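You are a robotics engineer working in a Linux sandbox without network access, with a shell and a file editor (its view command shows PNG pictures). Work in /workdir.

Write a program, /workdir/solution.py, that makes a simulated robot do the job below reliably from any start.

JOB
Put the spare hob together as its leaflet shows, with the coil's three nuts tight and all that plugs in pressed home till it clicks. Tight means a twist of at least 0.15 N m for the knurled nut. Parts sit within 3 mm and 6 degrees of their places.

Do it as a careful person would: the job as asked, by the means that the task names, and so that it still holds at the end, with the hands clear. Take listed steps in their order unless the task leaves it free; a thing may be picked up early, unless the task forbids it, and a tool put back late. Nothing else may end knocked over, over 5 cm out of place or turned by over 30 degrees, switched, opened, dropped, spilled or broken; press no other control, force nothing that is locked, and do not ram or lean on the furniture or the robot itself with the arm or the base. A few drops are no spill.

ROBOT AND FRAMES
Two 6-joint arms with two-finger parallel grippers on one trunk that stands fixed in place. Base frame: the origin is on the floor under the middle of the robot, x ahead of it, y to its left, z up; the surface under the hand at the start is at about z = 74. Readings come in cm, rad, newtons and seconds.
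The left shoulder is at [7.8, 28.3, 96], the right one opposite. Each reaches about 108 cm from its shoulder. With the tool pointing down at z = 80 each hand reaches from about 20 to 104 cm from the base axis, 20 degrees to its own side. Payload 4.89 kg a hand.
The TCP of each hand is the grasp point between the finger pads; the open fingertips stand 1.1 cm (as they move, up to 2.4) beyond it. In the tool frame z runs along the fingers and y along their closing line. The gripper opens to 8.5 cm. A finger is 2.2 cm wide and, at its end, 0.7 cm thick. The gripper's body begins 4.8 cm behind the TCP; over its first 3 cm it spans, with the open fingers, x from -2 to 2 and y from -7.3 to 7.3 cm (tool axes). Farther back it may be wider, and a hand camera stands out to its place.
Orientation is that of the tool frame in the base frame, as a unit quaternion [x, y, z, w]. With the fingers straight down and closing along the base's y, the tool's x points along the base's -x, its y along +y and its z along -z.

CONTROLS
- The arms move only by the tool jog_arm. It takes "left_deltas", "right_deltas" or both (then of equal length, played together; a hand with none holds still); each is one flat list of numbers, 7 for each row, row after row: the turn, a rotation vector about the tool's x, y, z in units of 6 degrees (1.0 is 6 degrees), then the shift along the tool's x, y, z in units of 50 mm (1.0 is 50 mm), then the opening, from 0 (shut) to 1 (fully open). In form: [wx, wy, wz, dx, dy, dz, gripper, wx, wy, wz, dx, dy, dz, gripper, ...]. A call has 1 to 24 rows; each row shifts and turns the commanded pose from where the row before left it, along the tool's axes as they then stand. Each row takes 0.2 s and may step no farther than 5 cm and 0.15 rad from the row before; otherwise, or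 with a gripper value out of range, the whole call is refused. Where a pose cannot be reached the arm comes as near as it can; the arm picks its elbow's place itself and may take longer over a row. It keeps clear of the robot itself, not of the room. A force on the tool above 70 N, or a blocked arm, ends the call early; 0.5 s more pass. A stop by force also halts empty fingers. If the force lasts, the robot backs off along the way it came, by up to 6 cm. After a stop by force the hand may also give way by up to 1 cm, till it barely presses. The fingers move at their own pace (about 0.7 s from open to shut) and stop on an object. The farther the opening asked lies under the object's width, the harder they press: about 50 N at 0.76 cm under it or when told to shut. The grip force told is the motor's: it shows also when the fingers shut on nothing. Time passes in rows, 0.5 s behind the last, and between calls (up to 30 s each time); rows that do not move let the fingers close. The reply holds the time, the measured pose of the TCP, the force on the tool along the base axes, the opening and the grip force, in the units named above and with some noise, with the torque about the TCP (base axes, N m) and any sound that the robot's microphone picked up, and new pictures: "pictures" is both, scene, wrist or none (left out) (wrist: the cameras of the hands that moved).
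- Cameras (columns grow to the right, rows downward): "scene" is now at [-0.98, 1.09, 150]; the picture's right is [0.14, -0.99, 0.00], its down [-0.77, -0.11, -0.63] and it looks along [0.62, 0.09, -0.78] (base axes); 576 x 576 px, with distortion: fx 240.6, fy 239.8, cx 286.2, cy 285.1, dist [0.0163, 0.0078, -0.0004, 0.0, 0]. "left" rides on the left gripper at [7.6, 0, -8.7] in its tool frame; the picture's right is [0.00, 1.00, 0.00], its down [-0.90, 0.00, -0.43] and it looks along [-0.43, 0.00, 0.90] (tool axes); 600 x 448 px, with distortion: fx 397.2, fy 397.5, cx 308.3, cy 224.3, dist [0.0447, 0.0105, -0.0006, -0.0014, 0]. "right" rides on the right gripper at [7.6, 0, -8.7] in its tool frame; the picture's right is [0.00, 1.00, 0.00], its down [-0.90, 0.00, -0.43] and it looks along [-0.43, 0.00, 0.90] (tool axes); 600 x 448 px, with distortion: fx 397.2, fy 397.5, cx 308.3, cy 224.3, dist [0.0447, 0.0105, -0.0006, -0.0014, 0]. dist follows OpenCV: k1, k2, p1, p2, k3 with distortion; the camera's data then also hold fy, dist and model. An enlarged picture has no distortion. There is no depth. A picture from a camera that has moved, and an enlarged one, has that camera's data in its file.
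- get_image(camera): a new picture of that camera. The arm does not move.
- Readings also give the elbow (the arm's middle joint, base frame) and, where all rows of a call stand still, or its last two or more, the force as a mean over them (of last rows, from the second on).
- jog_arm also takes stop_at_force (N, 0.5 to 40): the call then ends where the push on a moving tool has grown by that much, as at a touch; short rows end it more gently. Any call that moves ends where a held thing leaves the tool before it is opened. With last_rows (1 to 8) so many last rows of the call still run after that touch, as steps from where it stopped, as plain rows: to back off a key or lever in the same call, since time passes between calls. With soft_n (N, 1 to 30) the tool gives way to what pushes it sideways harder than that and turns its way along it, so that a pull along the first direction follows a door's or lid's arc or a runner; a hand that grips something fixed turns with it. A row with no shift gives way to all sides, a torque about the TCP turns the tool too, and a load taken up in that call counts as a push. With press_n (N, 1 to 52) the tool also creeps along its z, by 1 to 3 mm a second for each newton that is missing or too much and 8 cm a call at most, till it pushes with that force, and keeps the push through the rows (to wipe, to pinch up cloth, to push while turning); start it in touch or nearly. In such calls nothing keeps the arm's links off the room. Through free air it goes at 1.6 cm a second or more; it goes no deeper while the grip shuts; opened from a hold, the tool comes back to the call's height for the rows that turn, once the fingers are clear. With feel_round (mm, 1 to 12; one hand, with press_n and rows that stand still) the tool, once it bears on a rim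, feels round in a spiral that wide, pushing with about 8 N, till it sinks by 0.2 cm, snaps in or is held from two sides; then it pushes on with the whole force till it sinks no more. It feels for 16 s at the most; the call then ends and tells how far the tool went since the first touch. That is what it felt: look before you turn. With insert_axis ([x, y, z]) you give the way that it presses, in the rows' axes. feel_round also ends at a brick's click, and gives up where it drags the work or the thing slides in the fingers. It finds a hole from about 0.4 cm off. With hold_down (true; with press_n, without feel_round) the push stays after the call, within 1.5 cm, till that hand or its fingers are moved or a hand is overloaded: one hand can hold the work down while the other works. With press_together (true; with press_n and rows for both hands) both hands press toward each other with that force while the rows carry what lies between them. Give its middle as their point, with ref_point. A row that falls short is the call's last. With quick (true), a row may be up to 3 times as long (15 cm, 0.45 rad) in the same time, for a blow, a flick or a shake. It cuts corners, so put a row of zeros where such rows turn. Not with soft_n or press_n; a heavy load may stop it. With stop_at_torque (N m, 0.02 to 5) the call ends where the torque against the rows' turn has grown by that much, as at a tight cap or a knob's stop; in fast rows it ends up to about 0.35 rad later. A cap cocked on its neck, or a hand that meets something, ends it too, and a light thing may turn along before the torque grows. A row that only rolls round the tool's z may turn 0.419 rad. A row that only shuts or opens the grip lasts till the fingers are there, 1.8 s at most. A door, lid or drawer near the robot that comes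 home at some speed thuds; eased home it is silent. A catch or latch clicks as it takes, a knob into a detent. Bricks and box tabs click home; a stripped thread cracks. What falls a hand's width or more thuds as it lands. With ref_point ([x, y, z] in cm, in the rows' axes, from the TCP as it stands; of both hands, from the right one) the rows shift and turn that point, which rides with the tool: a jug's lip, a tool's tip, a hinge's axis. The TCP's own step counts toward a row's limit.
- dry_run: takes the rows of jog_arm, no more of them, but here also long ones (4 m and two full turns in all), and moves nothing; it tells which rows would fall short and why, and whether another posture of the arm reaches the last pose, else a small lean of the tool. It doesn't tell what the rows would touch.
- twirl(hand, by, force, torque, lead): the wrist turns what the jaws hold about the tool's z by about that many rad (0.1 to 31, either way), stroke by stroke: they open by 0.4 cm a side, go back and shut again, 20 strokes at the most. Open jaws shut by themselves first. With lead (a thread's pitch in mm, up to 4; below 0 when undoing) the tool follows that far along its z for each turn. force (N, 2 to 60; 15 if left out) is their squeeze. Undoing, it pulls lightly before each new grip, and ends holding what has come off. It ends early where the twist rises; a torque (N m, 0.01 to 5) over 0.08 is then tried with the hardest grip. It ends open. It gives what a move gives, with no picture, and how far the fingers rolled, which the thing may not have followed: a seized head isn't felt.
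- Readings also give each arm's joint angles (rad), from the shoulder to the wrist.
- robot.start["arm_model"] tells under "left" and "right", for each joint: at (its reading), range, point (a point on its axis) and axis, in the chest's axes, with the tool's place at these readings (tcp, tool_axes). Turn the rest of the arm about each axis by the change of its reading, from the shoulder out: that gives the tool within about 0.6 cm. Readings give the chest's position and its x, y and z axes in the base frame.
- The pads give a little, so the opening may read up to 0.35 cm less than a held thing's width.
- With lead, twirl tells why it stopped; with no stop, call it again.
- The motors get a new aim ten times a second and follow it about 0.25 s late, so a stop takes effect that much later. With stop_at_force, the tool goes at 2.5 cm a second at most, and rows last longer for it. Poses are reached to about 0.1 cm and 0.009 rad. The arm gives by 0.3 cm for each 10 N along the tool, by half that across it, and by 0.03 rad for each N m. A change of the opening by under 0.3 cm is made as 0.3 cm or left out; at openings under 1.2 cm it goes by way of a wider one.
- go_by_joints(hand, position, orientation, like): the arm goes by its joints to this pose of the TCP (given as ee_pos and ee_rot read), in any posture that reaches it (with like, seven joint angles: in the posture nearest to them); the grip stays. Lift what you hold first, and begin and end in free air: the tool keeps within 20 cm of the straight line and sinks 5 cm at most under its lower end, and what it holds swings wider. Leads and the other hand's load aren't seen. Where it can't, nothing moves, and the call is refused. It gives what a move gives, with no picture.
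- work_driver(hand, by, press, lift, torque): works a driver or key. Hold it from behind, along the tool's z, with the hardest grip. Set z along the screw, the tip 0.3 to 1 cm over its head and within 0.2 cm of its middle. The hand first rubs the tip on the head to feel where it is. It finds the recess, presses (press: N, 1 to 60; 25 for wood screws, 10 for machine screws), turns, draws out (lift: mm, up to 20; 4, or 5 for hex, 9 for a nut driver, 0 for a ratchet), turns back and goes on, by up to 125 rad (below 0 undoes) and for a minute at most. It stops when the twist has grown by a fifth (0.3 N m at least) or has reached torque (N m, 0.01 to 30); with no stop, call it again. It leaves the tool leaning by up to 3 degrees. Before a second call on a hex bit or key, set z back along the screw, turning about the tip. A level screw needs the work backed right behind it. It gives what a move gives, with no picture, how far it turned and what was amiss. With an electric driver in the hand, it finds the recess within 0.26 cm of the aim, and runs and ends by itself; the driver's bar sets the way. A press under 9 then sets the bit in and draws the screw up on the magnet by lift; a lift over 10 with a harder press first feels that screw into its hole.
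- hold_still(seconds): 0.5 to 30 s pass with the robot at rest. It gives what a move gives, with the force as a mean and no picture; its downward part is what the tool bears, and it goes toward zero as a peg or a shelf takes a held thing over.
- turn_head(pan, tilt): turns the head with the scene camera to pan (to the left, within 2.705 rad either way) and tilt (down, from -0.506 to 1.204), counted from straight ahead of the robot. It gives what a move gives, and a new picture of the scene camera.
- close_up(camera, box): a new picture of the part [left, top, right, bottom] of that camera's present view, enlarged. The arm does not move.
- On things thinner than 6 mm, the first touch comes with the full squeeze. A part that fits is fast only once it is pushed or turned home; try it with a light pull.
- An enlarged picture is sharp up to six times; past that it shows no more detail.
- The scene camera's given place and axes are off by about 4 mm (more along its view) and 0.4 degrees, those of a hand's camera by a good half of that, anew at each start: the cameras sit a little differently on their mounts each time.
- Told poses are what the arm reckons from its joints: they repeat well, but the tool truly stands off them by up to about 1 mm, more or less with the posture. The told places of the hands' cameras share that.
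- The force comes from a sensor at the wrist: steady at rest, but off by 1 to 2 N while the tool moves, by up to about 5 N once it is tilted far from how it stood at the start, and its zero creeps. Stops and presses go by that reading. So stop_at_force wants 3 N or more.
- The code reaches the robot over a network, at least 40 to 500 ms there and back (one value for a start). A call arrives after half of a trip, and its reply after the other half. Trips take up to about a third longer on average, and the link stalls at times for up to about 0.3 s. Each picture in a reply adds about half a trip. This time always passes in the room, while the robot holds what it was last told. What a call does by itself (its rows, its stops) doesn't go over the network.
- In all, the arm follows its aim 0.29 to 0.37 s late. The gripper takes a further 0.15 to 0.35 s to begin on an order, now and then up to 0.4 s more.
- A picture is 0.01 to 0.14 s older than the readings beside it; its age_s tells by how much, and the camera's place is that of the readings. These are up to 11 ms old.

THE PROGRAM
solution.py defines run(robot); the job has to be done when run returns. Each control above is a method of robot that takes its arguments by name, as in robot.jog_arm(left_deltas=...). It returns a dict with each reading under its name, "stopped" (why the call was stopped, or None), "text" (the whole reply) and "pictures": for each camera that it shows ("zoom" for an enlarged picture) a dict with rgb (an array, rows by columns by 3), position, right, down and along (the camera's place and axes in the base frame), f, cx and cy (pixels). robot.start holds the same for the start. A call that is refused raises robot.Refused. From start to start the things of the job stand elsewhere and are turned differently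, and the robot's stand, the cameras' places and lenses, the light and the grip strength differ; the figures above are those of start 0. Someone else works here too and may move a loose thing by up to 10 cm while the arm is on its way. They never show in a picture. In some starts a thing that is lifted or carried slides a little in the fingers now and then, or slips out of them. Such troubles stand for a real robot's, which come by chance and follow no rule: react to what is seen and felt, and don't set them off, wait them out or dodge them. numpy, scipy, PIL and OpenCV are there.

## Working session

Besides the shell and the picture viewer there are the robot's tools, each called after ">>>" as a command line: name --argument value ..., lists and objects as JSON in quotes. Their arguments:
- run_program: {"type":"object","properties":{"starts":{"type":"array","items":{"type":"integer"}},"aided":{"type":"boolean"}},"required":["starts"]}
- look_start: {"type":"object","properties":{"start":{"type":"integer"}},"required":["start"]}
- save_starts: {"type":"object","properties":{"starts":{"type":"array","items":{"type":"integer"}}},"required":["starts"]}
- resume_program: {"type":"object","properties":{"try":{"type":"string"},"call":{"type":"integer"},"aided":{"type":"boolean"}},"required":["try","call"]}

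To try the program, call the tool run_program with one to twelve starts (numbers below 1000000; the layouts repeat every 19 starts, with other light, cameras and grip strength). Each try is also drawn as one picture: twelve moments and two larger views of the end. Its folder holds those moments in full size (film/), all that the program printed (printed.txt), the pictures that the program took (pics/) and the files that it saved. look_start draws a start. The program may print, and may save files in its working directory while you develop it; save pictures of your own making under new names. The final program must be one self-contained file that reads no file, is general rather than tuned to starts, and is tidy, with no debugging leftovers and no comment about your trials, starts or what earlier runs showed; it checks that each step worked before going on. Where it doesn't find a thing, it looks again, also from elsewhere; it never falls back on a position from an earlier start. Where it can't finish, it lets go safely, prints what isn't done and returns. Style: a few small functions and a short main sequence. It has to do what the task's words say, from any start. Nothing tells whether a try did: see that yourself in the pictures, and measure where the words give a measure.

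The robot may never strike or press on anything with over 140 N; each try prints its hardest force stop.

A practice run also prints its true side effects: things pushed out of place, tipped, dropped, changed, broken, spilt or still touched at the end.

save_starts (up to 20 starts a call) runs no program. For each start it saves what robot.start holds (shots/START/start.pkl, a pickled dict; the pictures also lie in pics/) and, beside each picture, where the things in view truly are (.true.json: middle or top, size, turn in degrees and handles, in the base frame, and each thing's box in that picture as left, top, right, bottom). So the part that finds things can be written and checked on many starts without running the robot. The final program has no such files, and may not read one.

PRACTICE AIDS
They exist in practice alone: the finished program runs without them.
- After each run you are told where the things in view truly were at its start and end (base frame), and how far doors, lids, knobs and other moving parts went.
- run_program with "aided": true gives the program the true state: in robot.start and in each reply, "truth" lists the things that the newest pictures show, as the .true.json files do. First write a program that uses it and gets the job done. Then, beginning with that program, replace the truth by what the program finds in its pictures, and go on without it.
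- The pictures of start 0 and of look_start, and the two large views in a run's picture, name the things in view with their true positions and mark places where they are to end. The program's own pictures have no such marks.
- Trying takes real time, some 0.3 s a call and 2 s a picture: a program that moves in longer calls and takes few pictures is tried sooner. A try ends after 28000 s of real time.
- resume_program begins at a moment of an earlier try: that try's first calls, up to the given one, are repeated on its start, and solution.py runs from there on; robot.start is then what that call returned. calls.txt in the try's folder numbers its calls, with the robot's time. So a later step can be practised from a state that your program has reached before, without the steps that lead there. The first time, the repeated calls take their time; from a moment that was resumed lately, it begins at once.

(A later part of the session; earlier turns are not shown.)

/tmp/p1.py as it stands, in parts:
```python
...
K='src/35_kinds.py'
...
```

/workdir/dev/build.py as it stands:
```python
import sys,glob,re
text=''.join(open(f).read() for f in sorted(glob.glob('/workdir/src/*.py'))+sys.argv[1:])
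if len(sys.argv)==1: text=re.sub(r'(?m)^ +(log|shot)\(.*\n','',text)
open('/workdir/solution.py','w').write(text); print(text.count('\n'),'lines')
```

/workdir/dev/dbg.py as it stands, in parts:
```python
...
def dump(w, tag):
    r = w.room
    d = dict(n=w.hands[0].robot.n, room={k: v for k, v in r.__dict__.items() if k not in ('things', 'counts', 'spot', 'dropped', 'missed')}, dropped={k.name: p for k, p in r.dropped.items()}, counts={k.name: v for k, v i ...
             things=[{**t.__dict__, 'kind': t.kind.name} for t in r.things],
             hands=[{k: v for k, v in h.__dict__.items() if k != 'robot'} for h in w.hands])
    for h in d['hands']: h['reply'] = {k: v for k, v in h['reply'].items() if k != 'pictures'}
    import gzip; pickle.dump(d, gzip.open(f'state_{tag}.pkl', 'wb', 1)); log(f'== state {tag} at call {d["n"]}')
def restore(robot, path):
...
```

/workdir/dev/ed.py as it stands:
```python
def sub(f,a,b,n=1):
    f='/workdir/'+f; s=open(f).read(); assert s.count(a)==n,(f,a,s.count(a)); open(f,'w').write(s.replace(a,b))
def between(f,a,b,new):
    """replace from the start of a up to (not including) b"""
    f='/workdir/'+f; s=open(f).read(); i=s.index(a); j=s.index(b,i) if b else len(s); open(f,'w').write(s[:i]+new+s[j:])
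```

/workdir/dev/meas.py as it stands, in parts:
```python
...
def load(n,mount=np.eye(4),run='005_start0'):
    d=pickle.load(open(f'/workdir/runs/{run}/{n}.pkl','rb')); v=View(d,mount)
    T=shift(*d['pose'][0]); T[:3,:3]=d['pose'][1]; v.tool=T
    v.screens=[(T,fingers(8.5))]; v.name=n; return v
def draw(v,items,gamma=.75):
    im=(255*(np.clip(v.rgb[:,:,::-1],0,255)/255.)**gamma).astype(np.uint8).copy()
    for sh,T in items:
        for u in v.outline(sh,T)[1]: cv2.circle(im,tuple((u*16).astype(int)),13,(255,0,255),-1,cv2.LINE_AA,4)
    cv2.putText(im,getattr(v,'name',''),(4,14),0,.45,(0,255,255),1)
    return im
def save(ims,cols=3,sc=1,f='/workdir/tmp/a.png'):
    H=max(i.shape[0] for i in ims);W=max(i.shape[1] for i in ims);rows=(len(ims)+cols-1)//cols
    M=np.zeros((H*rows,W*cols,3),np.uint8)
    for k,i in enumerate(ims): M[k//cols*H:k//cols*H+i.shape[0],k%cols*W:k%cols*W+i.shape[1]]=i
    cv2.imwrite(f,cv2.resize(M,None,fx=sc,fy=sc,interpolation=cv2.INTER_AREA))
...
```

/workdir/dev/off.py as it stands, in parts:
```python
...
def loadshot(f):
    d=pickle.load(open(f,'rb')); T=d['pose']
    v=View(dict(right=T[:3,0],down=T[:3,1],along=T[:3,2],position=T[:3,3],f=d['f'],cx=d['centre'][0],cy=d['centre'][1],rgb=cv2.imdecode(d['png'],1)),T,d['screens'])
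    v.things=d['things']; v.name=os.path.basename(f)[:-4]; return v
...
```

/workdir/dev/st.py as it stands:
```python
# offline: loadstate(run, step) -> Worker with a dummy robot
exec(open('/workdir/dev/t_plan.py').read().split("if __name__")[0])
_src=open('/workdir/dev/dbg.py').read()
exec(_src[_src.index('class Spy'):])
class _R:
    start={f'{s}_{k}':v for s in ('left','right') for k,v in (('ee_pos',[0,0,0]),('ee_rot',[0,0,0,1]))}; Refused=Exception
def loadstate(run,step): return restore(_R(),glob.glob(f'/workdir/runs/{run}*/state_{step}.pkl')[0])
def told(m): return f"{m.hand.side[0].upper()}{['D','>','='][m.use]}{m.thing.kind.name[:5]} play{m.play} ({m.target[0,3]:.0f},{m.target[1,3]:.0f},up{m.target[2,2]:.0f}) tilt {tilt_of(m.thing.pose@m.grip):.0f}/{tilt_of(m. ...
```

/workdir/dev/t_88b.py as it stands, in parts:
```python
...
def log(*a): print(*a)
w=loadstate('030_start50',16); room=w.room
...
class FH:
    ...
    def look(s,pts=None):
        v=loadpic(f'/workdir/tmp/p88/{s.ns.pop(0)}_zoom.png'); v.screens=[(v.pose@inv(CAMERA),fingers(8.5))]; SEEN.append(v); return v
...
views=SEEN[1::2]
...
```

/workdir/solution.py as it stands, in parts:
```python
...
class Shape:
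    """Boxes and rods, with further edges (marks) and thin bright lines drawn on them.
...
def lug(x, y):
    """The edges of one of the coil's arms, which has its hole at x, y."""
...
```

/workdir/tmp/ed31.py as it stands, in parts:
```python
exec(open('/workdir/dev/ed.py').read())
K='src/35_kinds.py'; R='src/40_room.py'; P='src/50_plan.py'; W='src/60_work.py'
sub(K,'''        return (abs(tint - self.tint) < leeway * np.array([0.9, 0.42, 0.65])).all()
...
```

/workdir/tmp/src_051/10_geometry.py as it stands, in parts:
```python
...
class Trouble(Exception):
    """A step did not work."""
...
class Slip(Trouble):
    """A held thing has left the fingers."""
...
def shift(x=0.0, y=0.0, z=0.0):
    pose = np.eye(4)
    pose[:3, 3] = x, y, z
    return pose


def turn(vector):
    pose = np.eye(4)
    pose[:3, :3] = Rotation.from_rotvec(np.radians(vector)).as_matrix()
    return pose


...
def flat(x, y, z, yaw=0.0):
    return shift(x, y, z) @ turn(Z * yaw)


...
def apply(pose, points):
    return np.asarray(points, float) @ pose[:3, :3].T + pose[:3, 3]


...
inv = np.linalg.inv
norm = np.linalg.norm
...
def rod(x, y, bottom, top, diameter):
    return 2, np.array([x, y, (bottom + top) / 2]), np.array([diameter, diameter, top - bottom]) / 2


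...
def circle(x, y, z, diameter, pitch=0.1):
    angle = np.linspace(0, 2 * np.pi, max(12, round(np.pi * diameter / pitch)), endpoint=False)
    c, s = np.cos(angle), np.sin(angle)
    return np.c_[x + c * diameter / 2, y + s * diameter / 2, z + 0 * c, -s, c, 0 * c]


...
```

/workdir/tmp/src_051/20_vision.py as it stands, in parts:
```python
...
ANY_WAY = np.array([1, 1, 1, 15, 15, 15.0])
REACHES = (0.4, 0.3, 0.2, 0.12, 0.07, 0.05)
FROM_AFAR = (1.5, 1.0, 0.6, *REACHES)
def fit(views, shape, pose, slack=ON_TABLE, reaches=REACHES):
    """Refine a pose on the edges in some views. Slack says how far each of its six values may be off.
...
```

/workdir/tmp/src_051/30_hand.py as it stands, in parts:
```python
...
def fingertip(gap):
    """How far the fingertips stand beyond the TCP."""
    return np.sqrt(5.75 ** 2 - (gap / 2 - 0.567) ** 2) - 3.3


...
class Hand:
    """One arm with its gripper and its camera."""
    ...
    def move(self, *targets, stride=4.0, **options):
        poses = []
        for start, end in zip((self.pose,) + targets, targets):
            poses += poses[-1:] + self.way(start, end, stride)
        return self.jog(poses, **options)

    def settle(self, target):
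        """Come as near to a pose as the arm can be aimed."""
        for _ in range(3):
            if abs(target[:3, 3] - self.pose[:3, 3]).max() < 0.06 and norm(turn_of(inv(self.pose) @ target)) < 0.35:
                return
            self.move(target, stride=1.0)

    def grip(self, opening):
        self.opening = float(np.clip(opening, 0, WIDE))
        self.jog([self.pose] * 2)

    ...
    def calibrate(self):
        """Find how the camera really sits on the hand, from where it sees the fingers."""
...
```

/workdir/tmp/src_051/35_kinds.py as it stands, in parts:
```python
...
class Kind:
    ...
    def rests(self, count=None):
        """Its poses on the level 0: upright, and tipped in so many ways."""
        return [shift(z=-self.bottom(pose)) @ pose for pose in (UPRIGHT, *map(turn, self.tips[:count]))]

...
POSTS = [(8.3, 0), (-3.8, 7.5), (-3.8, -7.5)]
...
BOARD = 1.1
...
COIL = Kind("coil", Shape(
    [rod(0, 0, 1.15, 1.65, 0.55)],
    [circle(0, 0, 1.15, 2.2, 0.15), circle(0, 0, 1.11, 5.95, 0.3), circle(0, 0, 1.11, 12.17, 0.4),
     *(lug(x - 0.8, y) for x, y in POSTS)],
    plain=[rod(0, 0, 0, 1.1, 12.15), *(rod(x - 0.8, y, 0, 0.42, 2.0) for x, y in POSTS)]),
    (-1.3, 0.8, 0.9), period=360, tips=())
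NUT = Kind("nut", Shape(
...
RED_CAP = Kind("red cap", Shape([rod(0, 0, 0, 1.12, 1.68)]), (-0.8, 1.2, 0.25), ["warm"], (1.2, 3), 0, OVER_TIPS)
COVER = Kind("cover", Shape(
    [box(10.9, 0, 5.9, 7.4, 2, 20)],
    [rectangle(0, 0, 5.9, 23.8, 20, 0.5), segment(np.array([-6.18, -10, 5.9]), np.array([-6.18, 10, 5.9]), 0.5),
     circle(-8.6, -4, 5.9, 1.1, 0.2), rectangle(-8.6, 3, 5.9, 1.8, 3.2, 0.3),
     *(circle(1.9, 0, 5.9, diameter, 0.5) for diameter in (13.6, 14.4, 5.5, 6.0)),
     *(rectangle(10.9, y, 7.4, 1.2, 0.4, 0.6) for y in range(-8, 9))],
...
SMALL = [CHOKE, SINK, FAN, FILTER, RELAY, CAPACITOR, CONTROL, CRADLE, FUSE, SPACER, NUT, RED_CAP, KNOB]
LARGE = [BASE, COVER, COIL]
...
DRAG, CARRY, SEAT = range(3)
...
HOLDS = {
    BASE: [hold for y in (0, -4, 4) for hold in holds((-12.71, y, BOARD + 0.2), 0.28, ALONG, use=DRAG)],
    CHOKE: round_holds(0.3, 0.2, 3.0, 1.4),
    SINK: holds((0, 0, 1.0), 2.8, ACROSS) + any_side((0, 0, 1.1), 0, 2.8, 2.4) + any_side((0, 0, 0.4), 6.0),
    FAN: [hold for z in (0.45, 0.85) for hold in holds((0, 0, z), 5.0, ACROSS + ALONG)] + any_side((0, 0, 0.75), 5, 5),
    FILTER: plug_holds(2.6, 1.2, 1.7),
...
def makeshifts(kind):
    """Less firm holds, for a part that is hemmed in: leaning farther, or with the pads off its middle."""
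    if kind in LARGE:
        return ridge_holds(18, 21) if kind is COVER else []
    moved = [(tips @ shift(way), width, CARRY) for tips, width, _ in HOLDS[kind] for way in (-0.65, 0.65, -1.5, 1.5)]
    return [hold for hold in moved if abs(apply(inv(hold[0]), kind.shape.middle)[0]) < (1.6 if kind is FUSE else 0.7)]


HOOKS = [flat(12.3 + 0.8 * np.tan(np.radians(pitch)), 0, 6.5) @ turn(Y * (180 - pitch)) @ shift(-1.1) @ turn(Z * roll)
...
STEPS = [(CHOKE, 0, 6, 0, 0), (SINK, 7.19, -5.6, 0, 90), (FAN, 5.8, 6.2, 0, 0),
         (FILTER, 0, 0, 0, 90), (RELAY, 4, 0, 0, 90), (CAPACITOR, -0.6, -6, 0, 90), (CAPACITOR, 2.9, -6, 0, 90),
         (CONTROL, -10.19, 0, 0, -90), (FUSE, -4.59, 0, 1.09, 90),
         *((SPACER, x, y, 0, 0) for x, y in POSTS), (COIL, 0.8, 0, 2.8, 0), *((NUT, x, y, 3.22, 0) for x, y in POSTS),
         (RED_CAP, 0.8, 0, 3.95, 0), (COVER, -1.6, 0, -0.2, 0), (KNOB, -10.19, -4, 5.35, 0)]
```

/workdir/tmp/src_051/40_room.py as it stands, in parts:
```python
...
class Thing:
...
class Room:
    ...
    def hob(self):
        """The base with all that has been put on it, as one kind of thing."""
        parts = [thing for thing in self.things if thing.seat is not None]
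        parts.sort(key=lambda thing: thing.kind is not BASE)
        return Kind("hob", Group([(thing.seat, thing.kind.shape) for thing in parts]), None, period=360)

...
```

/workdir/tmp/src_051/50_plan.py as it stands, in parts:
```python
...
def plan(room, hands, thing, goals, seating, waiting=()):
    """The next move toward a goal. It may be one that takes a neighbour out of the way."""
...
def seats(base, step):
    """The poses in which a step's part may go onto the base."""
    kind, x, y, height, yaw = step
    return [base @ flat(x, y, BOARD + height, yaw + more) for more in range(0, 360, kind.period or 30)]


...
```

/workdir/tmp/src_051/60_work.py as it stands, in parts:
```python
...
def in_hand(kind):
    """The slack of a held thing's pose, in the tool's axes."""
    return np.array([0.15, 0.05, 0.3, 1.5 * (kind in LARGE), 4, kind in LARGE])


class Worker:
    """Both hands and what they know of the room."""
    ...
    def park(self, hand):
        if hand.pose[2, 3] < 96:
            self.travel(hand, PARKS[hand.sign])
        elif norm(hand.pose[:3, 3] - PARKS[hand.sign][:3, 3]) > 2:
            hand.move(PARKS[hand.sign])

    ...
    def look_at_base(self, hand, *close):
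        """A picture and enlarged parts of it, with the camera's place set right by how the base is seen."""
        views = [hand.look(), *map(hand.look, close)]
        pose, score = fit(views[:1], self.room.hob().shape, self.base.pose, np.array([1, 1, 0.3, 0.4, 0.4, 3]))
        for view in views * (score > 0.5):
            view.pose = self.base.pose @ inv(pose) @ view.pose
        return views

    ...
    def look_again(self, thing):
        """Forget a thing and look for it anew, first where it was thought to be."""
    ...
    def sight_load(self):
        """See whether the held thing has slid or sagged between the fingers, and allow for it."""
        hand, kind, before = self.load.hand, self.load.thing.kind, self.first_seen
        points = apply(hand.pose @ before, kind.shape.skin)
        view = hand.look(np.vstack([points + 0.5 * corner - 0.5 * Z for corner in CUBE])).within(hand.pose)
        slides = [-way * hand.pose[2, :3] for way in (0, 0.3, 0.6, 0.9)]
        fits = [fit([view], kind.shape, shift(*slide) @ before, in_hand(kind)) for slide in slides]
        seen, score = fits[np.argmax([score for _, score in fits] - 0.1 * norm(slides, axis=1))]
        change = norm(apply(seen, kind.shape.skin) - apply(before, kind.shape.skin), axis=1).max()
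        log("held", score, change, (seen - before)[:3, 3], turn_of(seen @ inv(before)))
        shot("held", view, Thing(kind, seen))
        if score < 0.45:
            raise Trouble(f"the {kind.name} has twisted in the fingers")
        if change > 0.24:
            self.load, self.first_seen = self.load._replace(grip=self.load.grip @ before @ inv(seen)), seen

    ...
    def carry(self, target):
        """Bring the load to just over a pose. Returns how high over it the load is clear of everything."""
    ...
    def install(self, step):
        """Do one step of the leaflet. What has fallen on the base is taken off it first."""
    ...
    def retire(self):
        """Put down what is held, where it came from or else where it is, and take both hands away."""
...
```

View /workdir/tmp/a.png

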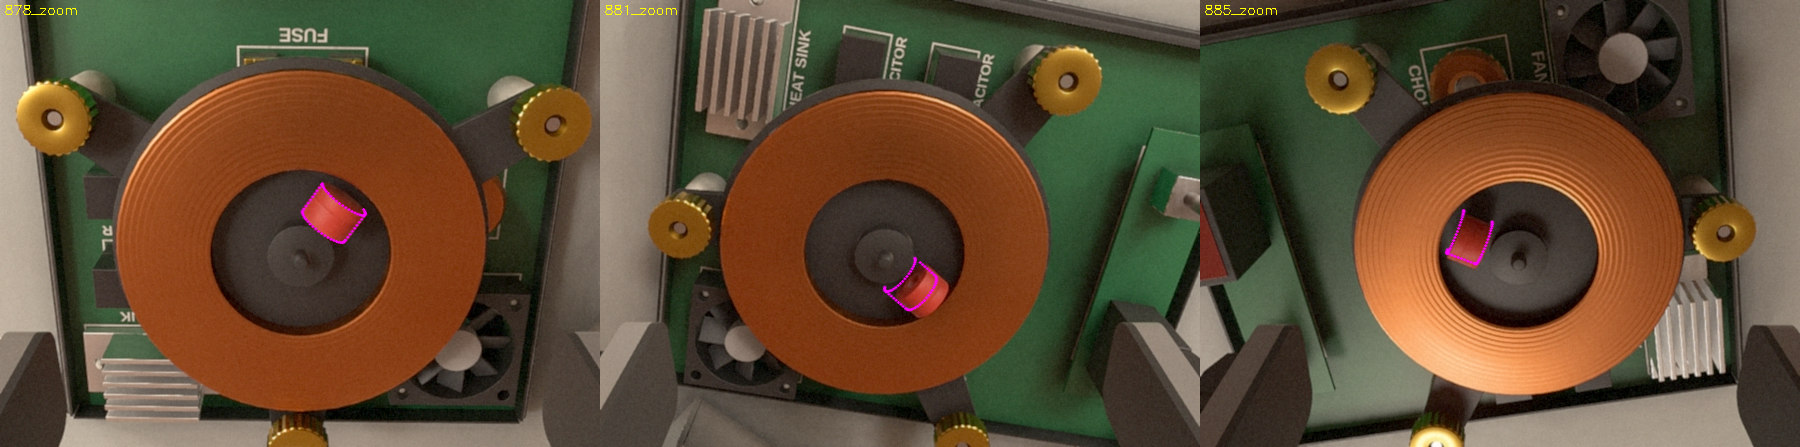

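```bash
cd /workdir && python3 - <<'E'
exec(open('/workdir/dev/ed.py').read())
sub('src/35_kinds.py','''    plain=[rod(0, 0, 0, 1.1, 12.15), *(rod(x - 0.8, y, 0, 0.42, 2.0) for x, y in POSTS)]),
''','''    plain=[rod(0, 0, 0, 0.42, 12.15), rod(0, 0, 0.42, 1.1, 2.15), *(rod(x - 0.8, y, 0, 0.42, 2.0) for x, y in POSTS),
           *(rod(x, y, 0.42, 1.1, 3.1) for x, y in circle(0, 0, 0, 9.05, 1.2)[:, :2])]),
''')
E
sed -n '/^def circle/,/^def rect/p;/^def blocked/,/^class Shape/p' src/10_geometry.py
cat >> dev/t_88b.py <<'E'
room.things.remove(t); c=apply(w.base.pose,[.8,0,BOARD+2.8+.42])
for name,rest in zip(('up','side','over'),RED_CAP.rests()):
  for ang in (0,50,100,150,200,250,300):
    for own in ((0,90) if name=='side' else (0,)):
        r=2.03 if name!='side' else 2.02 if own==0 else 1.9
        pose=flat(*c,ang)@flat(r,0,0,own)@shift(*-apply(rest,RED_CAP.shape.middle)[:2])@rest
        t=Thing(RED_CAP,pose,.9); room.things.append(t); t0=time.time()
        try: m=plan(room,w.hands,t,seats(w.base.pose,STEPS[16]),True); print(name,ang,own,told(m),m.width,apply(inv(m.grip),RED_CAP.shape.middle)-[0,0,fingertip(m.width)],round(time.time()-t0))
        except Trouble: print(name,ang,own,'NO PLAN',round(time.time()-t0))
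        room.things.remove(t)
E
cat > dev/t_held.py <<'E'
exec(open('/workdir/dev/off.py').read())
KN={k.name:k for k in SMALL+LARGE}; out=[]
for f in sorted(glob.glob('/workdir/runs/0[2-5]*/s*_held.pkl')):
    v=loadshot(f); name,p=v.things[0]; K=KN[name]
    if K in LARGE or norm(p[:3,3])>30: continue
    p,s=fit([v],K.shape,p,in_hand(K))
    if s>.78: continue
    mid=shift(*apply(p,K.shape.middle))
    r=max((fit([v],K.shape,shift(z=-d)@mid@turn(Y*a)@inv(mid)@p,in_hand(K)*3) for d in (0,1) for a in (-60,-30,30,60)),key=score_of)
    out.append((r[1]-s,s,r[1],name,f[14:]))
out.sort(reverse=True); print(len(out))
for o in out[:14]: print('%.2f %.2f %.2f %s %s'%o)
E
(timeout 500 python3 dev/t_held.py > tmp/held.txt 2>&1 &) ; timeout 550 python3 dev/t_88b.py; cat tmp/held.txt
```

```text
def circle(x, y, z, diameter, pitch=0.1):
    angle = np.linspace(0, 2 * np.pi, max(12, round(np.pi * diameter / pitch)), endpoint=False)
    c, s = np.cos(angle), np.sin(angle)
    return np.c_[x + c * diameter / 2, y + s * diameter / 2, z + 0 * c, -s, c, 0 * c]


def rectangle(x, y, z, length, width, pitch=0.2):
def blocked(points, eye, solids):
    """Which points have a solid between them and the eye."""
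    way = eye - points + 1e-9
    hit = np.zeros(len(points), bool)
    for axis, middle, half in solids:
        start, half = points - middle, half - 0.015
        one, other = (-half - start) / way, (half - start) / way
        near, far = np.minimum(one, other).max(1), np.maximum(one, other).min(1)
        if axis is not None:
            cross = 1 - np.eye(3)[axis]
            a, b, c = way ** 2 @ cross, (way * start) @ cross, start ** 2 @ cross - half[axis - 1] ** 2
            root = np.sqrt(np.maximum(b * b - a * c, 0))
            near, far = np.maximum(near, (-b - root) / a), np.minimum(far, (-b + root) / a)
        hit |= (near < far) & (far > 0)
    return hit


class Shape:
[68.607 13.238 74.   ]
HUNT red cap [69.407 13.24  79.61 ] 1.0
spotted [(0.0, 69.4, 13.2, 80.2, 1.0), (0.62, 68.3, 14.0, 79.2, 0.6), (0.53, 69.5, 13.9, 79.0, 0.5), (0.5, 69.1, 13.3, 79.5, 0.9)]
best 0.6157456800341128 [68.268 13.985 79.177] 0.6179915347203683

7.090848207473755
[(array([68.268, 13.985, 79.177]), array([0.   , 0.786, 0.618]))]
HUNT red cap [69.407 13.24  79.61 ] 6
spotted [(0.0, 69.4, 13.2, 80.2, 1.0), (0.6, 74.3, 18.0, 79.4, 0.6), (0.59, 67.5, 14.1, 80.0, -0.0), (0.59, 67.5, 14.1, 80.0, 0.1)]
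best 0.5871793106878894 [67.524 14.129 79.959] 0.025312240054959297

7.695656776428223
[(array([68.268, 13.985, 79.177]), array([0.   , 0.786, 0.618])), (array([67.524, 14.129, 79.959]), array([0.   , 1.   , 0.025]))]
direct 0.622780105734815 [67.798 14.237 79.342] [-0.013  1.    -0.015] 78.49375089974991
sunk 0.0
[0.622780105734815, 0.622780105734815, np.float64(0.6057951937602292)]
R>red c play0.35 (46,0,up1) tilt 31/60 1.68 [ 0.108  0.    -0.087] 0.04933762550354004
L=red c play0.6 (69,13,up1) tilt 0/0 1.68 [-0.    0.   -0.26] 0.07176375389099121
up 0 0 L>red c play0.35 (46,0,up1) tilt 45/45 1.68 [0.492 0.    0.099] 0
up 50 0 L>red c play0.35 (46,0,up1) tilt 45/45 1.68 [ 0.492 -0.     0.099] 0
up 100 0 L>red c play0.35 (46,0,up1) tilt 30/30 1.68 [-0.487 -0.    -0.062] 0
up 150 0 L>red c play0.35 (46,0,up1) tilt 30/30 1.68 [-0.487 -0.    -0.062] 0
up 200 0 L>red c play0.35 (46,0,up1) tilt 30/30 1.68 [-0.487  0.    -0.062] 0
up 250 0 L>red c play0.35 (46,0,up1) tilt 30/30 1.68 [-0.487  0.    -0.062] 0
up 300 0 L>red c play0.35 (46,0,up1) tilt 30/30 1.68 [ 0.487 -0.    -0.062] 0
side 0 0 R>red c play0.35 (46,1,up0) tilt 45/45 1.12 [-0.65 -0.   -0.4 ] 0
side 0 90 R>red c play0.35 (45,0,up0) tilt 45/45 1.68 [-0.65 -0.   -0.4 ] 0
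side 50 0 L>red c play0.35 (46,0,up0) tilt 45/45 1.12 [ 0.65 -0.   -0.4 ] 0
side 50 90 L>red c play0.35 (46,-0,up0) tilt 30/30 1.68 [ 0.113 -0.    -0.204] 0
side 100 0 L>red c play0.35 (45,0,up0) tilt 45/45 1.12 [-0.65  0.   -0.4 ] 0
side 100 90 L>red c play0.15 (46,0,up1) tilt 60/30 1.68 [-0.584  0.    -0.286] 0
side 150 0 L>red c play0.25 (46,-0,up0) tilt 30/30 1.12 [-0.65  0.   -0.4 ] 0
side 150 90 L>red c play0.35 (46,-0,up0) tilt 30/30 1.68 [-0.113 -0.    -0.204] 0
side 200 0 L>red c play0.35 (46,-1,up0) tilt 45/45 1.12 [-0.65  0.   -0.4 ] 0
side 200 90 L>red c play0.15 (46,0,up1) tilt 60/30 1.68 [ 0.584  0.    -0.286] 0
side 250 0 L>red c play0.35 (47,-0,up0) tilt 45/45 1.12 [-0.65  0.   -0.4 ] 0
side 250 90 L>red c play0.15 (46,0,up1) tilt 60/30 1.68 [ 0.584  0.    -0.286] 0
side 300 0 L>red c play0.35 (46,0,up0) tilt 45/45 1.12 [ 0.65 -0.   -0.4 ] 0
side 300 90 R>red c play0.15 (46,0,up1) tilt 60/30 1.68 [-0.584 -0.    -0.286] 0
over 0 0 NO PLAN 1
over 50 0 NO PLAN 1
over 100 0 NO PLAN 1
over 150 0 NO PLAN 1
over 200 0 NO PLAN 1
over 250 0 NO PLAN 1
over 300 0 NO PLAN 1
```

```bash
cd /workdir && sed '/^point=/,$d' dev/t_88b.py > dev/t_88c.py && cat >> dev/t_88c.py <<'E'
SEEN=[]; K=RED_CAP
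point=apply(w.base.pose,[.8,0,BOARD+3.95+.56]); ims=[]
for ns in (((792,793),(795,796),(799,800)),((877,878),(880,881),(884,885))):
    pairs=[w.look_at_base(FH(n),None) for n in ns]; views=[c for _,c in pairs]
    print([round(fit([a],room.hob().shape,w.base.pose,np.array([1, 1, 0.3, 0.4, 0.4, 3]))[1],2) for a,_ in pairs])
    res=[]
    for yaw in range(0,360,30):
      for tilt in (60,90):
        res.append(fit(views,K.shape,flat(67.8,14.25,79.3,yaw)@turn(X*tilt)@shift(z=-.56),ANY_WAY))
    p,s=max(res,key=score_of); print(s,apply(p,K.shape.middle),p[:3,2],[round(fit([v],K.shape,p,ANY_WAY)[1],2) for v in views])
    ims+=[draw(v,[(K.shape,p),(COIL.shape,next(t for t in room.things if t.kind is COIL).pose)]) for v in views]
save(ims,3,.8)
E
python3 dev/t_88c.py; cat tmp/held.txt
```

```text
[68.607 13.238 74.   ]
[0.75, 0.45, 0.72]
0.7287144638384906 [67.791 14.252 79.385] [-0.832  0.554  0.   ] [0.94, 0.68, 0.92]
[0.73, 0.43, 0.73]
0.5637815418385996 [67.85  14.213 79.345] [ 0.852 -0.523  0.007] [0.93, 0.56, 0.78]
52
0.35 0.60 0.95 filter 021_start35/s101_held.pkl
0.22 0.70 0.92 filter 021_start35/s105_held.pkl
0.21 0.70 0.91 relay 023_start38/s029_held.pkl
0.21 0.66 0.87 relay 021_start35/s150_held.pkl
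0.21 0.67 0.88 relay 021_start35/s154_held.pkl
0.20 0.69 0.89 relay 021_start35/s148_held.pkl
0.20 0.68 0.87 filter 021_start34/s043_held.pkl
0.19 0.70 0.90 relay 023_start39/s037_held.pkl
0.18 0.72 0.90 relay 021_start56/s083_held.pkl
0.17 0.70 0.87 relay 021_start35/s152_held.pkl
0.15 0.70 0.85 filter 021_start35/s103_held.pkl
0.14 0.60 0.74 fuse 023_start43/s055_held.pkl
0.12 0.65 0.77 fuse 030_start49/s054_held.pkl
0.11 0.66 0.77 filter 021_start35/s081_held.pkl
```

View /workdir/tmp/a.png

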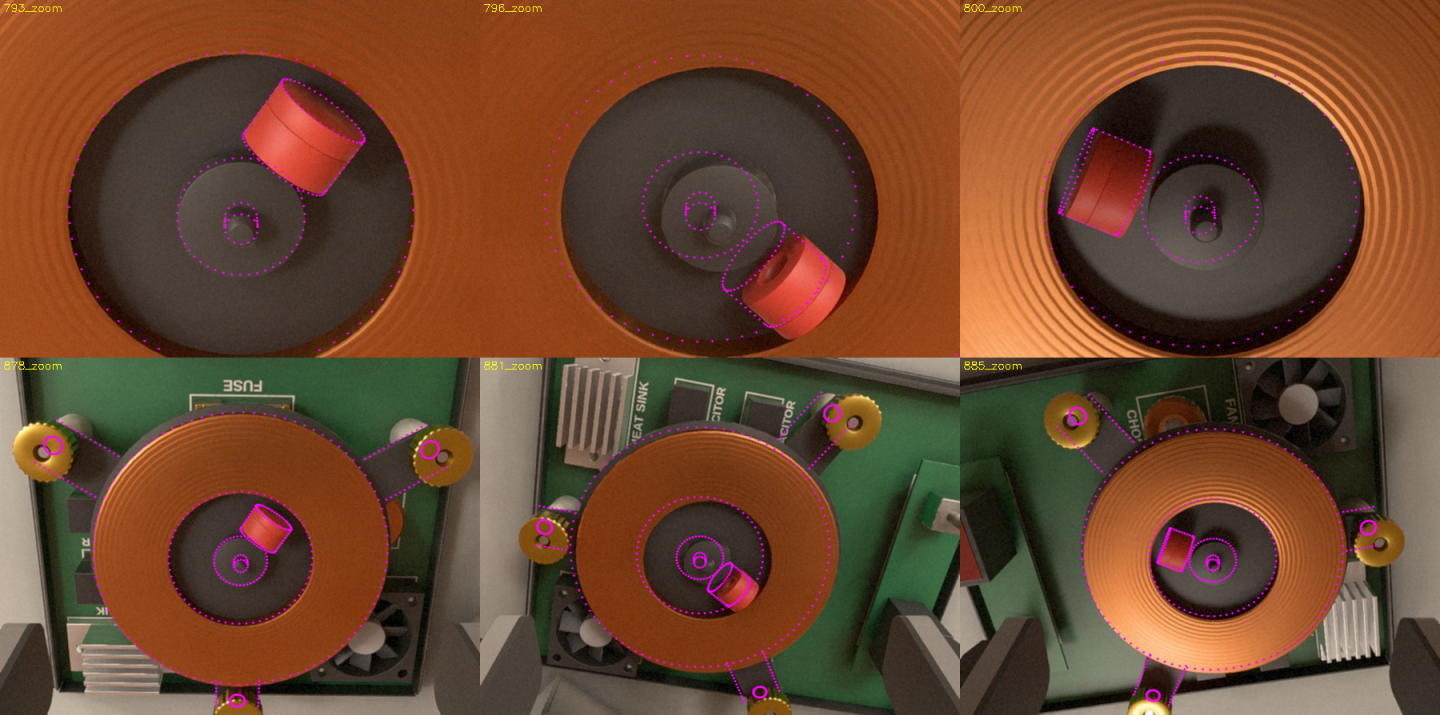

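```bash
cd /workdir && python3 - <<'E'
exec(open('/workdir/dev/ed.py').read())
sub('src/60_work.py','''        views = [hand.look(), *map(hand.look, close)]
        pose, score = fit(views[:1], self.room.hob().shape, self.base.pose, np.array([1, 1, 0.3, 0.4, 0.4, 3]))
''','''        views, slack = [hand.look(), *map(hand.look, close)], np.array([1, 1, 0.3, 0.4, 0.4, 3])
        pose, score = max((fit(views[:1], self.room.hob().shape, self.base.pose, slack, reaches)
                           for reaches in (REACHES, FROM_AFAR)), key=score_of)
''')
import glob,collections
d=collections.defaultdict(list)
for f in sorted(glob.glob('/workdir/runs/0*/log.txt')):
    if int(f.split('/')[3][:3])<23: continue
    for l in open(f):
        w=l.split()
        if l.startswith('MOVE'): k=w[2]
        if l.startswith('held'): d[k].append((float(w[1]),float(w[2])))
for k,v in d.items(): print(k,len(v),[s for s,c in sorted(v)[:7]],'slid',[e for e in v if e[1]>.24])
E
timeout 550 python3 dev/t_88b.py | head -18
```

```text
choke 26 [0.9, 0.9, 0.9, 0.9, 0.9, 0.91, 0.91] slid []
heat 26 [0.54, 0.55, 0.8, 0.8, 0.8, 0.81, 0.82] slid [(0.86, 0.39)]
fan 26 [0.93, 0.94, 0.95, 0.95, 0.95, 0.95, 0.96] slid [(0.96, 0.36)]
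filter 25 [0.89, 0.91, 0.92, 0.93, 0.93, 0.93, 0.94] slid []
relay 25 [0.68, 0.72, 0.73, 0.83, 0.84, 0.86, 0.87] slid [(0.91, 0.34)]
capacitor 50 [0.81, 0.83, 0.87, 0.88, 0.89, 0.89, 0.89] slid [(0.92, 0.29), (0.87, 0.36)]
control 24 [0.74, 0.74, 0.75, 0.75, 0.76, 0.76, 0.76] slid [(0.75, 0.65), (0.74, 0.33)]
fuse 39 [0.48, 0.59, 0.62, 0.66, 0.68, 0.71, 0.74] slid [(0.76, 0.28), (0.62, 0.26), (0.92, 0.26), (0.68, 0.25), (0.95, 0.48), (0.82, 0.36), (0.66, 0.3), (0.94, 0.25)]
spacer 74 [0.79, 0.8, 0.8, 0.81, 0.81, 0.81, 0.82] slid []
coil 25 [0.77, 0.78, 0.78, 0.78, 0.78, 0.78, 0.79] slid []
nut 76 [0.82, 0.82, 0.83, 0.83, 0.84, 0.84, 0.84] slid []
red 21 [0.87, 0.88, 0.89, 0.89, 0.9, 0.9, 0.9] slid []
cover 24 [0.64, 0.64, 0.71, 0.74, 0.75, 0.76, 0.78] slid [(0.91, 0.4), (0.74, 0.32), (0.64, 0.59), (0.76, 0.36), (0.9, 0.27), (0.91, 0.27), (0.87, 0.42), (0.89, 0.28), (0.78, 0.4), (0.87, 0.4), (0.89, 0.38), (0.64, 0.61), (0.71, 0.42), (0.88, 0.3)]
knob 25 [0.8, 0.81, 0.82, 0.82, 0.83, 0.83, 0.83] slid []
[68.607 13.238 74.   ]
HUNT red cap [69.407 13.24  79.61 ] 1.0
spotted [(0.0, 69.4, 13.2, 80.2, 1.0), (0.52, 68.6, 13.0, 79.9, 0.2), (0.51, 68.8, 12.9, 80.0, 0.4), (0.47, 69.4, 13.3, 79.2, 0.6)]
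best 0.0 [69.229 13.297 79.151] 0.8438611360713861

8.838402032852173
[]
HUNT red cap [69.407 13.24  79.61 ] 6
spotted [(0.0, 69.4, 13.2, 80.2, 1.0), (0.83, 67.8, 14.3, 79.3, -0.0), (0.57, 67.6, 14.3, 79.3, 1.0), (0.55, 67.7, 14.3, 79.0, 1.0)]
best 0.8323931380050457 [67.814 14.266 79.253] -0.0034198831232173346

9.788965702056885
[(array([67.814, 14.266, 79.253]), array([-0.   ,  1.   , -0.003]))]
direct 0.8365108623736077 [67.81  14.263 79.25 ] [-0.029  1.     0.004] 78.40793325626302
sunk 0.0
[0.8365108623736077, 0.8365108623736077, 0.8365108623736077]
R>red c play0.25 (46,0,up1) tilt 30/60 1.68 [ 0.056 -0.    -0.177] 0.05814409255981445
L=red c play0.6 (69,13,up1) tilt 0/0 1.68 [ 0.   -0.   -0.26] 0.08447504043579102
```

```bash
cd /workdir && python3 - <<'E'
exec(open('/workdir/dev/ed.py').read())
sub('src/60_work.py','''        if score < 0.45:
            raise Trouble(f"the {kind.name} has twisted''','''        if score < (0.7 if kind is RED_CAP else 0.45):
            raise Trouble(f"the {kind.name} has twisted''')
sub('src/35_kinds.py','''for way in (-0.65, 0.65, -1.5, 1.5)]
''','''for way in (-0.65, 0.65, -1.5, 1.5)]
    if kind is RED_CAP:
        moved += [(kind.rests()[-1] @ tips, width, CARRY) for tips, width, _ in HOLDS[kind]]
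''')
E
for f in runs/02[0-2]*/log.txt; do awk '/^MOVE/{m=$3} /^held/{if(m=="red")print $2}' $f; done | sort -n | head -5 | tr '\n' ' '
timeout 550 python3 dev/t_88b.py | tail -7
cat > dev/e7.py <<'E'

def run(robot):
    w = restore(robot, '/workdir/runs/030_start50/state_16.pkl')
    spy = w.hands[0].robot; spy.n = 722
    spy.start = pickle.load(open('/workdir/shots/88/start.pkl', 'rb'))
    w.hands = [Hand(spy, 'left', 1), Hand(spy, 'right', -1)]
    for h in w.hands: h.reply = robot.start
    for h in w.hands: w.park(h); h.calibrate()
    next(t for t in w.room.things if t.kind is COVER).pose = flat(74.0, 39.9, 74, 240)
    cap = next(t for t in w.room.things if t.kind is RED_CAP); cap.pose = seats(w.base.pose, STEPS[16])[0]; cap.settle(inv(w.base.pose) @ cap.pose)
    w.room.dropped = {}
    once = [1]; _set_on = Worker.set_on
    def set_on(w, seat):
        if once and w.load.thing.kind is RED_CAP:
            once.pop(); h = w.load.hand
            w.carry(w.base.pose @ shift(1.4, -1.5) @ seat); h.move(shift(z=-1) @ h.pose); h.grip(4); raise Slip('forced')
        return _set_on(w, seat)
    Worker.set_on = set_on
    try:
        w.look_again(cap)
        for i in (16, 17, 18): w.install(STEPS[i])
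        print('ALL DONE')
    except (Trouble, Stuck, robot.Refused) as e: print('GAVE UP', e); log('GAVE UP', e); dump(w, 'end')
    w.retire()
E
python3 dev/build.py dev/dbg.py dev/e7.py
```

```text
0.82 0.90 0.94 over 0 0 L>red c play0.35 (46,0,up-1) tilt 45/45 1.68 [ 0.492 -0.     0.099] 0
over 50 0 L>red c play0.35 (46,0,up-1) tilt 45/45 1.68 [ 0.492 -0.     0.099] 0
over 100 0 L>red c play0.35 (46,0,up-1) tilt 30/30 1.68 [-0.487 -0.    -0.062] 0
over 150 0 L>red c play0.35 (46,-0,up-1) tilt 30/30 1.68 [-0.487  0.    -0.062] 0
over 200 0 L>red c play0.35 (46,-0,up-1) tilt 30/30 1.68 [-0.487  0.    -0.062] 0
over 250 0 L>red c play0.35 (46,-0,up-1) tilt 30/30 1.68 [-0.487  0.    -0.062] 0
over 300 0 L>red c play0.35 (46,0,up-1) tilt 30/30 1.68 [ 0.487 -0.    -0.062] 0
1956 lines
```

>>> save_starts --starts '[88]'

```text
shots/88: start.pkl, pics/000_scene.true.json, pics/000_right.true.json, pics/000_left.true.json
```

>>> resume_program --try "051_start88" --call 722

```text
start 88: the program ran to its end; ended at 2199 s after 330 calls; force stops 0; side effects: none; picture: runs/053_start88/film.png
truly, at the start (base frame, cm): fan middle [66.9, -22.8, 74.7], turned -178.0 degrees; heat sink middle [38.5, -3.8, 75.2], turned 118.0 degrees; copper choke middle [49.6, 14.7, 74.7], turned -80.0 degrees; copper coil middle [78.7, -7.5, 74.9], turned -85.0 degrees; white spacer middle [58.5, -31.2, 75.4], turned 51.0 degrees; white spacer middle [46.8, 6.9, 75.4], turned 52.0 degrees; white spacer middle [60.1, -21.3, 75.4], turned -4.0 degrees; glass-topped cover middle [71.9, 40.7, 77.7], turned -86.0 degrees; black capacitor middle [81.8, -26.3, 74.8], turned 70.0 degrees; black capacitor middle [66.1, -31.4, 74.8], turned -13.0 degrees;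 blue relay middle [54.9, -7.2, 74.9], turned -142.0 degrees; yellow filter middle [60.2, -6.1, 74.6], turned -39.0 degrees; control board middle [49.3, 29.5, 75.2], turned 98.0 degrees; knurled nut middle [76.4, -21.1, 74.7], turned -171.0 degrees; knurled nut middle [49.2, -22.2, 74.7], turned 94.0 degrees; knurled nut middle [59.0, -26.5, 74.7], turned 60.0 degrees
truly, at the end (base frame, cm): copper choke middle [68.5, 19.4, 75.8], turned -135.0 degrees; copper coil middle [70.3, 13.3, 78.7], turned -91.0 degrees; white spacer middle [76.8, 13.3, 76.5], turned 63.0 degrees; glass-topped cover middle [66.9, 13.3, 78.6], turned -91.0 degrees; blue relay middle [72.5, 13.3, 76.0], turned 89.0 degrees; yellow filter middle [68.4, 13.4, 76.0], turned -91.0 degrees; control board middle [58.2, 13.5, 78.6], turned -91.0 degrees; red heat sensor middle [69.3, 13.3, 79.6], turned 99.0 degrees; hob knob middle [58.2, 9.5, 81.7], turned 12.0 degrees; red fibre washer middle [55.0, -45.7, 74.4], turned -90.0 degrees; red fibre washer middle [55.0, -40.2, 74.4], turned -90.0 degrees; mill drawer middle [58.2, -53.2, 75.9], turned -90.0 degrees; small thumb nut middle [61.0, -45.7, 74.7], turned -90.0 degrees; small thumb nut middle [61.0, -40.2, 74.7], turned -90.0 degrees
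Trying again: the fingers met something at the red cap.
Trying again: forced.
ALL DONE
```

```bash
cd /workdir; grep -v "^  \[s" $(ls -d runs/05*_start88 | tail -1)/log.txt | cut -c1-200
```

```text
HUNT red cap [69.41 13.24 79.61] 1.00
spotted [(0.0, 69.4, 13.2, 80.2, 1.0), (0.52, 69.8, 14.2, 79.5, -0.1), (0.52, 68.6, 13.0, 79.9, 0.2), (0.5, 68.7, 13.2, 80.6, 0.7)]
best 0.00 [69.29 13.28 79.26] 0.69


novel [(66.3, 19.4, 1.09)]
HUNT red cap [66.29 19.43 75.15] 1.50
spotted [(0.68, 64.8, 20.7, 75.7, -1.0), (0.72, 67.7, 20.1, 78.1, 0.1), (0.68, 67.7, 20.1, 78.1, -0.1), (0.68, 64.8, 20.7, 75.7, -1.0)]
best 0.00 [64.83 20.47 79.99] 0.24

HUNT red cap [69.41 13.24 79.61] 6
spotted [(0.0, 69.4, 13.2, 80.2, 1.0), (0.8, 67.8, 14.3, 79.3, 0.0), (0.61, 74.7, 8.9, 79.1, -0.2), (0.57, 72.6, 18.6, 79.8, 0.5)]
best 0.80 [67.8  14.26 79.25] 0.00

MOVE left red cap 1 0.15 [67.8  14.26 79.25] [46.  0.]
sight red cap 0.98 [-0.15  0.11] -0.86
rival 0.00 1.00 0.00
holes red cap 1.12 0.09
TROUBLE the fingers met something at the red cap [66.52 15.16 81.48]
HUNT red cap [67.66 14.38 79.25] 1.00
spotted [(0.0, 67.7, 14.4, 79.8, 1.0), (0.68, 67.7, 14.3, 78.9, 1.0), (0.67, 67.7, 14.3, 78.9, 1.0), (0.66, 68.0, 14.2, 78.7, 0.9)]
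best 0.68 [67.74 14.33 78.89] 0.95

MOVE left red cap 1 0.15 [67.74 14.33 78.89] [46.  0.]
sight red cap 0.68 [-0.01  0.1 ] -6.40
rival 0.00 1.00 0.95
holes red cap 1.12 -0.05
grip 0.02 1.72 1.68 43.90
gripped 0.72 [-0.02  0.05] 0.00
MOVE left red cap 2 0.60 [46.    0.   74.56] [69.41 13.24]
sight red cap 0.56 [ 0.61 -0.02] 10.32
rival 0.96 0.00 1.00
MOVE left red cap 1 0.35 [46.56  0.   74.84] [46.  0.]
sight red cap 0.92 [0.17 0.01] 0.34
rival 0.92 0.00 0.00
holes red cap 1.12 0.00
grip -0.06 1.69 1.68 44.60
gripped 0.70 [0.24 0.01] 0.00
MOVE left red cap 2 0.60 [46.    0.   74.56] [69.41 13.24]
sight red cap 0.95 [-0.46  0.16] -1.27
rival 0.94 1.00 1.00
holes red cap 1.12 -0.00
grip 0.03 1.69 1.68 45.20
gripped 0.88 [ 0.05 -0.03] 0.00
TROUBLE forced [70.7  11.82 81.93]

novel [(66.3, 19.4, 1.07)]
HUNT red cap [66.29 19.43 75.15] 1.50
spotted [(0.7, 64.8, 20.7, 75.7, -1.0), (0.7, 67.7, 20.1, 78.2, -0.1), (0.7, 67.7, 20.1, 78.2, 0.1), (0.67, 67.7, 20.1, 77.9, 0.1)]
best 0.00 [64.83 20.5  80.06] 0.25

HUNT red cap [70.76 11.81 79.72] 6
spotted [(0.0, 70.8, 11.8, 80.3, 1.0), (0.85, 70.8, 11.7, 78.9, 1.0), (0.83, 70.8, 11.7, 78.9, 1.0), (0.82, 70.8, 11.7, 78.9, 1.0)]
best 0.85 [70.83 11.7  78.87] 1.00

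MOVE left red cap 1 0.25 [70.83 11.7  78.87] [46.  0.]
sight red cap 0.95 [-0.03 -0.03] -5.80
rival 0.00 1.00 1.00
holes red cap 1.12 -0.00
grip 0.08 1.69 1.68 36.50
gripped 0.90 [ 0.06 -0.18] 0.00
MOVE left red cap 2 0.60 [46.    0.   74.56] [69.41 13.24]
sight red cap 0.92 [-0.02  0.13] 1.05
rival 0.92 1.00 1.00
holes red cap 1.12 -0.00
grip -0.07 1.69 1.68 45.60
gripped 0.88 [-0.04  0.02] 0.00
held 0.89 0.02 [-0.01  0.    0.01] [-0.   -0.51 -0.  ]
base 0.72 [-0.09  0.04  0.11] [ 0.1   0.09 -0.49]
aim [0.02 0.08] [ 0.24  0.06 -0.02]
lowered 0.07 [-0.3, 0.9, 2.2] True
   #1002 jog_arm heard: snap
pushed 12 81.70 True
depth [ 0.03  0.   -0.03] [0.05, 0.12, 0.01]
seated True -0.03
MOVE left cover 2 0.60 [74.   39.9  80.65] [66.99 13.28]
sight cover 0.86 [ 0.14 -0.02] -0.24
grip 0.01 2.00 2.00 45.30
gripped 0.85 [-0.06 -0.03] 0.28
held 0.87 0.38 [-0.04 -0.06  0.2 ] [ 0.69 -0.18 -0.05]
base 0.73 [-0.01 -0.02  0.04] [-0.   -0.01  0.08]
aim [0.02 0.  ] [-0.1   0.09  0.15]
lowered 0.05 [-1.0, -0.1, -3.6] False
depth [-0.01  0.02 -0.04] [0.05, -0.33, 0.03]
seated False -0.04
base 0.91 [ 0.05 -0.05  0.02] [-0.09 -0.27  0.02]
review 0.88 [-0.02  0.01] 0.06
MOVE left knob 2 0.60 [44.45 11.63 74.9 ] [58.42  9.27]
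sight knob 0.81 [-0.06 -0.  ] 3.96
holes knob 1.80 0.00
grip 0.01 3.07 3.14 38.40
gripped 0.78 [0.01 0.04] 0.00
held 0.85 0.02 [ 0.    0.   -0.01] [-0.   -0.25  0.  ]
base 0.91 [ 0.06  0.02 -0.15] [ 0.   -0.52 -0.09]
aim [-0.06 -0.01] [-0.11 -0.11  0.08]
lowered 1.40 [0.8, 0.1, 0.4] True
depth [0.01 0.05 0.5 ] [-0.04, 0.1, 0.0]
   #1046 jog_arm the left tool went since the first touch: [-0.08, 0.13, 0.02] / stopped in row 2 (left hand): it sank and bears again, or is held from two sides; the commanded pose is now the measure
felt [-0.04  0.18  0.5 ]
lowered 0.50 [0.3, 0.0, 1.4] True
pushed 12 83.72 False
   #1049 jog_arm heard: snap
pushed 24 83.41 True
depth [0.03 0.   0.19] [-0.06, 0.04, 0.0]
seated True 0.19
```

```bash
cd /workdir && cat > dev/t_coil.py <<'E'
exec(open('/workdir/dev/off.py').read())
old=Shape([rod(0, 0, 1.15, 1.65, 0.55)],[circle(0, 0, 1.15, 2.2, 0.15), circle(0, 0, 1.11, 5.95, 0.3), circle(0, 0, 1.11, 12.17, 0.4),*(lug(x - 0.8, y) for x, y in POSTS)],plain=[rod(0, 0, 0, 1.1, 12.15), *(rod(x - 0.8, y, 0, 0.42, 2.0) for x, y in POSTS)])
print(len(old.skin),len(COIL.shape.skin),old.middle,COIL.shape.middle); d=[]
for lg in sorted(glob.glob('/workdir/runs/0[2-5]*/log.txt')):
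    on=False
    for l in open(lg):
        if l.startswith('MOVE'): on=' coil ' in l
        if on and l.startswith('  [s'):
            for f in glob.glob(lg[:-7]+l.strip()[1:-1]+'_*.pkl'):
                v=loadshot(f)
                if v.things and v.things[0][0]=='coil':
                    (p,a),(q,b)=[fit([v],s,v.things[0][1]) for s in (old,COIL.shape)]; d.append((b-a,norm((p-q)[:3,3])))
d=np.array(d); print(len(d),d.min(0),d.max(0))
E
(timeout 200 python3 dev/t_all.py 2 030_ 048_ > tmp/all.txt 2>&1 &); timeout 200 python3 dev/t_coil.py; sleep 20; cat tmp/all.txt
python3 dev/build.py && python3 -m py_compile solution.py && python3 dev/lint.py; cp solution.py tmp/solution_054.py; diff tmp/solution_051.py solution.py
```

```text
676 1848 [0.883 0.    1.04 ] [0.883 0.    1.04 ]
252 [-0.008  0.   ] [0.006 0.041]
030_start46 8 1s 30
030_start47 9 1s 29 n:cover/fuse in its cradle
030_start48 10 1s 31 n:cover/fuse in its cradle
030_start49 11 1s 25 no cover
030_start50 12 1s 25 n:cover/fuse in its cradle
030_start51 13 1s 32
030_start52 14 1s 26 n:cover/fuse in its cradle
030_start53 15 2s 30 n:cover/fuse in its cradle n:cover/fuse in its cradle
048_start75 18 1s 30
048_start82 6 1s 27 no fuse no spacer
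1848 lines
660c660,661
<     plain=[rod(0, 0, 0, 1.1, 12.15), *(rod(x - 0.8, y, 0, 0.42, 2.0) for x, y in POSTS)]),
---
>     plain=[rod(0, 0, 0, 0.42, 12.15), rod(0, 0, 0.42, 1.1, 2.15), *(rod(x - 0.8, y, 0, 0.42, 2.0) for x, y in POSTS),
>            *(rod(x, y, 0.42, 1.1, 3.1) for x, y in circle(0, 0, 0, 9.05, 1.2)[:, :2])]),
750a752,753
>     if kind is RED_CAP:
>         moved += [(kind.rests()[-1] @ tips, width, CARRY) for tips, width, _ in HOLDS[kind]]
1405,1406c1408,1410
<         views = [hand.look(), *map(hand.look, close)]
<         pose, score = fit(views[:1], self.room.hob().shape, self.base.pose, np.array([1, 1, 0.3, 0.4, 0.4, 3]))
---
>         views, slack = [hand.look(), *map(hand.look, close)], np.array([1, 1, 0.3, 0.4, 0.4, 3])
>         pose, score = max((fit(views[:1], self.room.hob().shape, self.base.pose, slack, reaches)
>                            for reaches in (REACHES, FROM_AFAR)), key=score_of)
1519c1523
<         if score < 0.45:
---
>         if score < (0.7 if kind is RED_CAP else 0.45):
```

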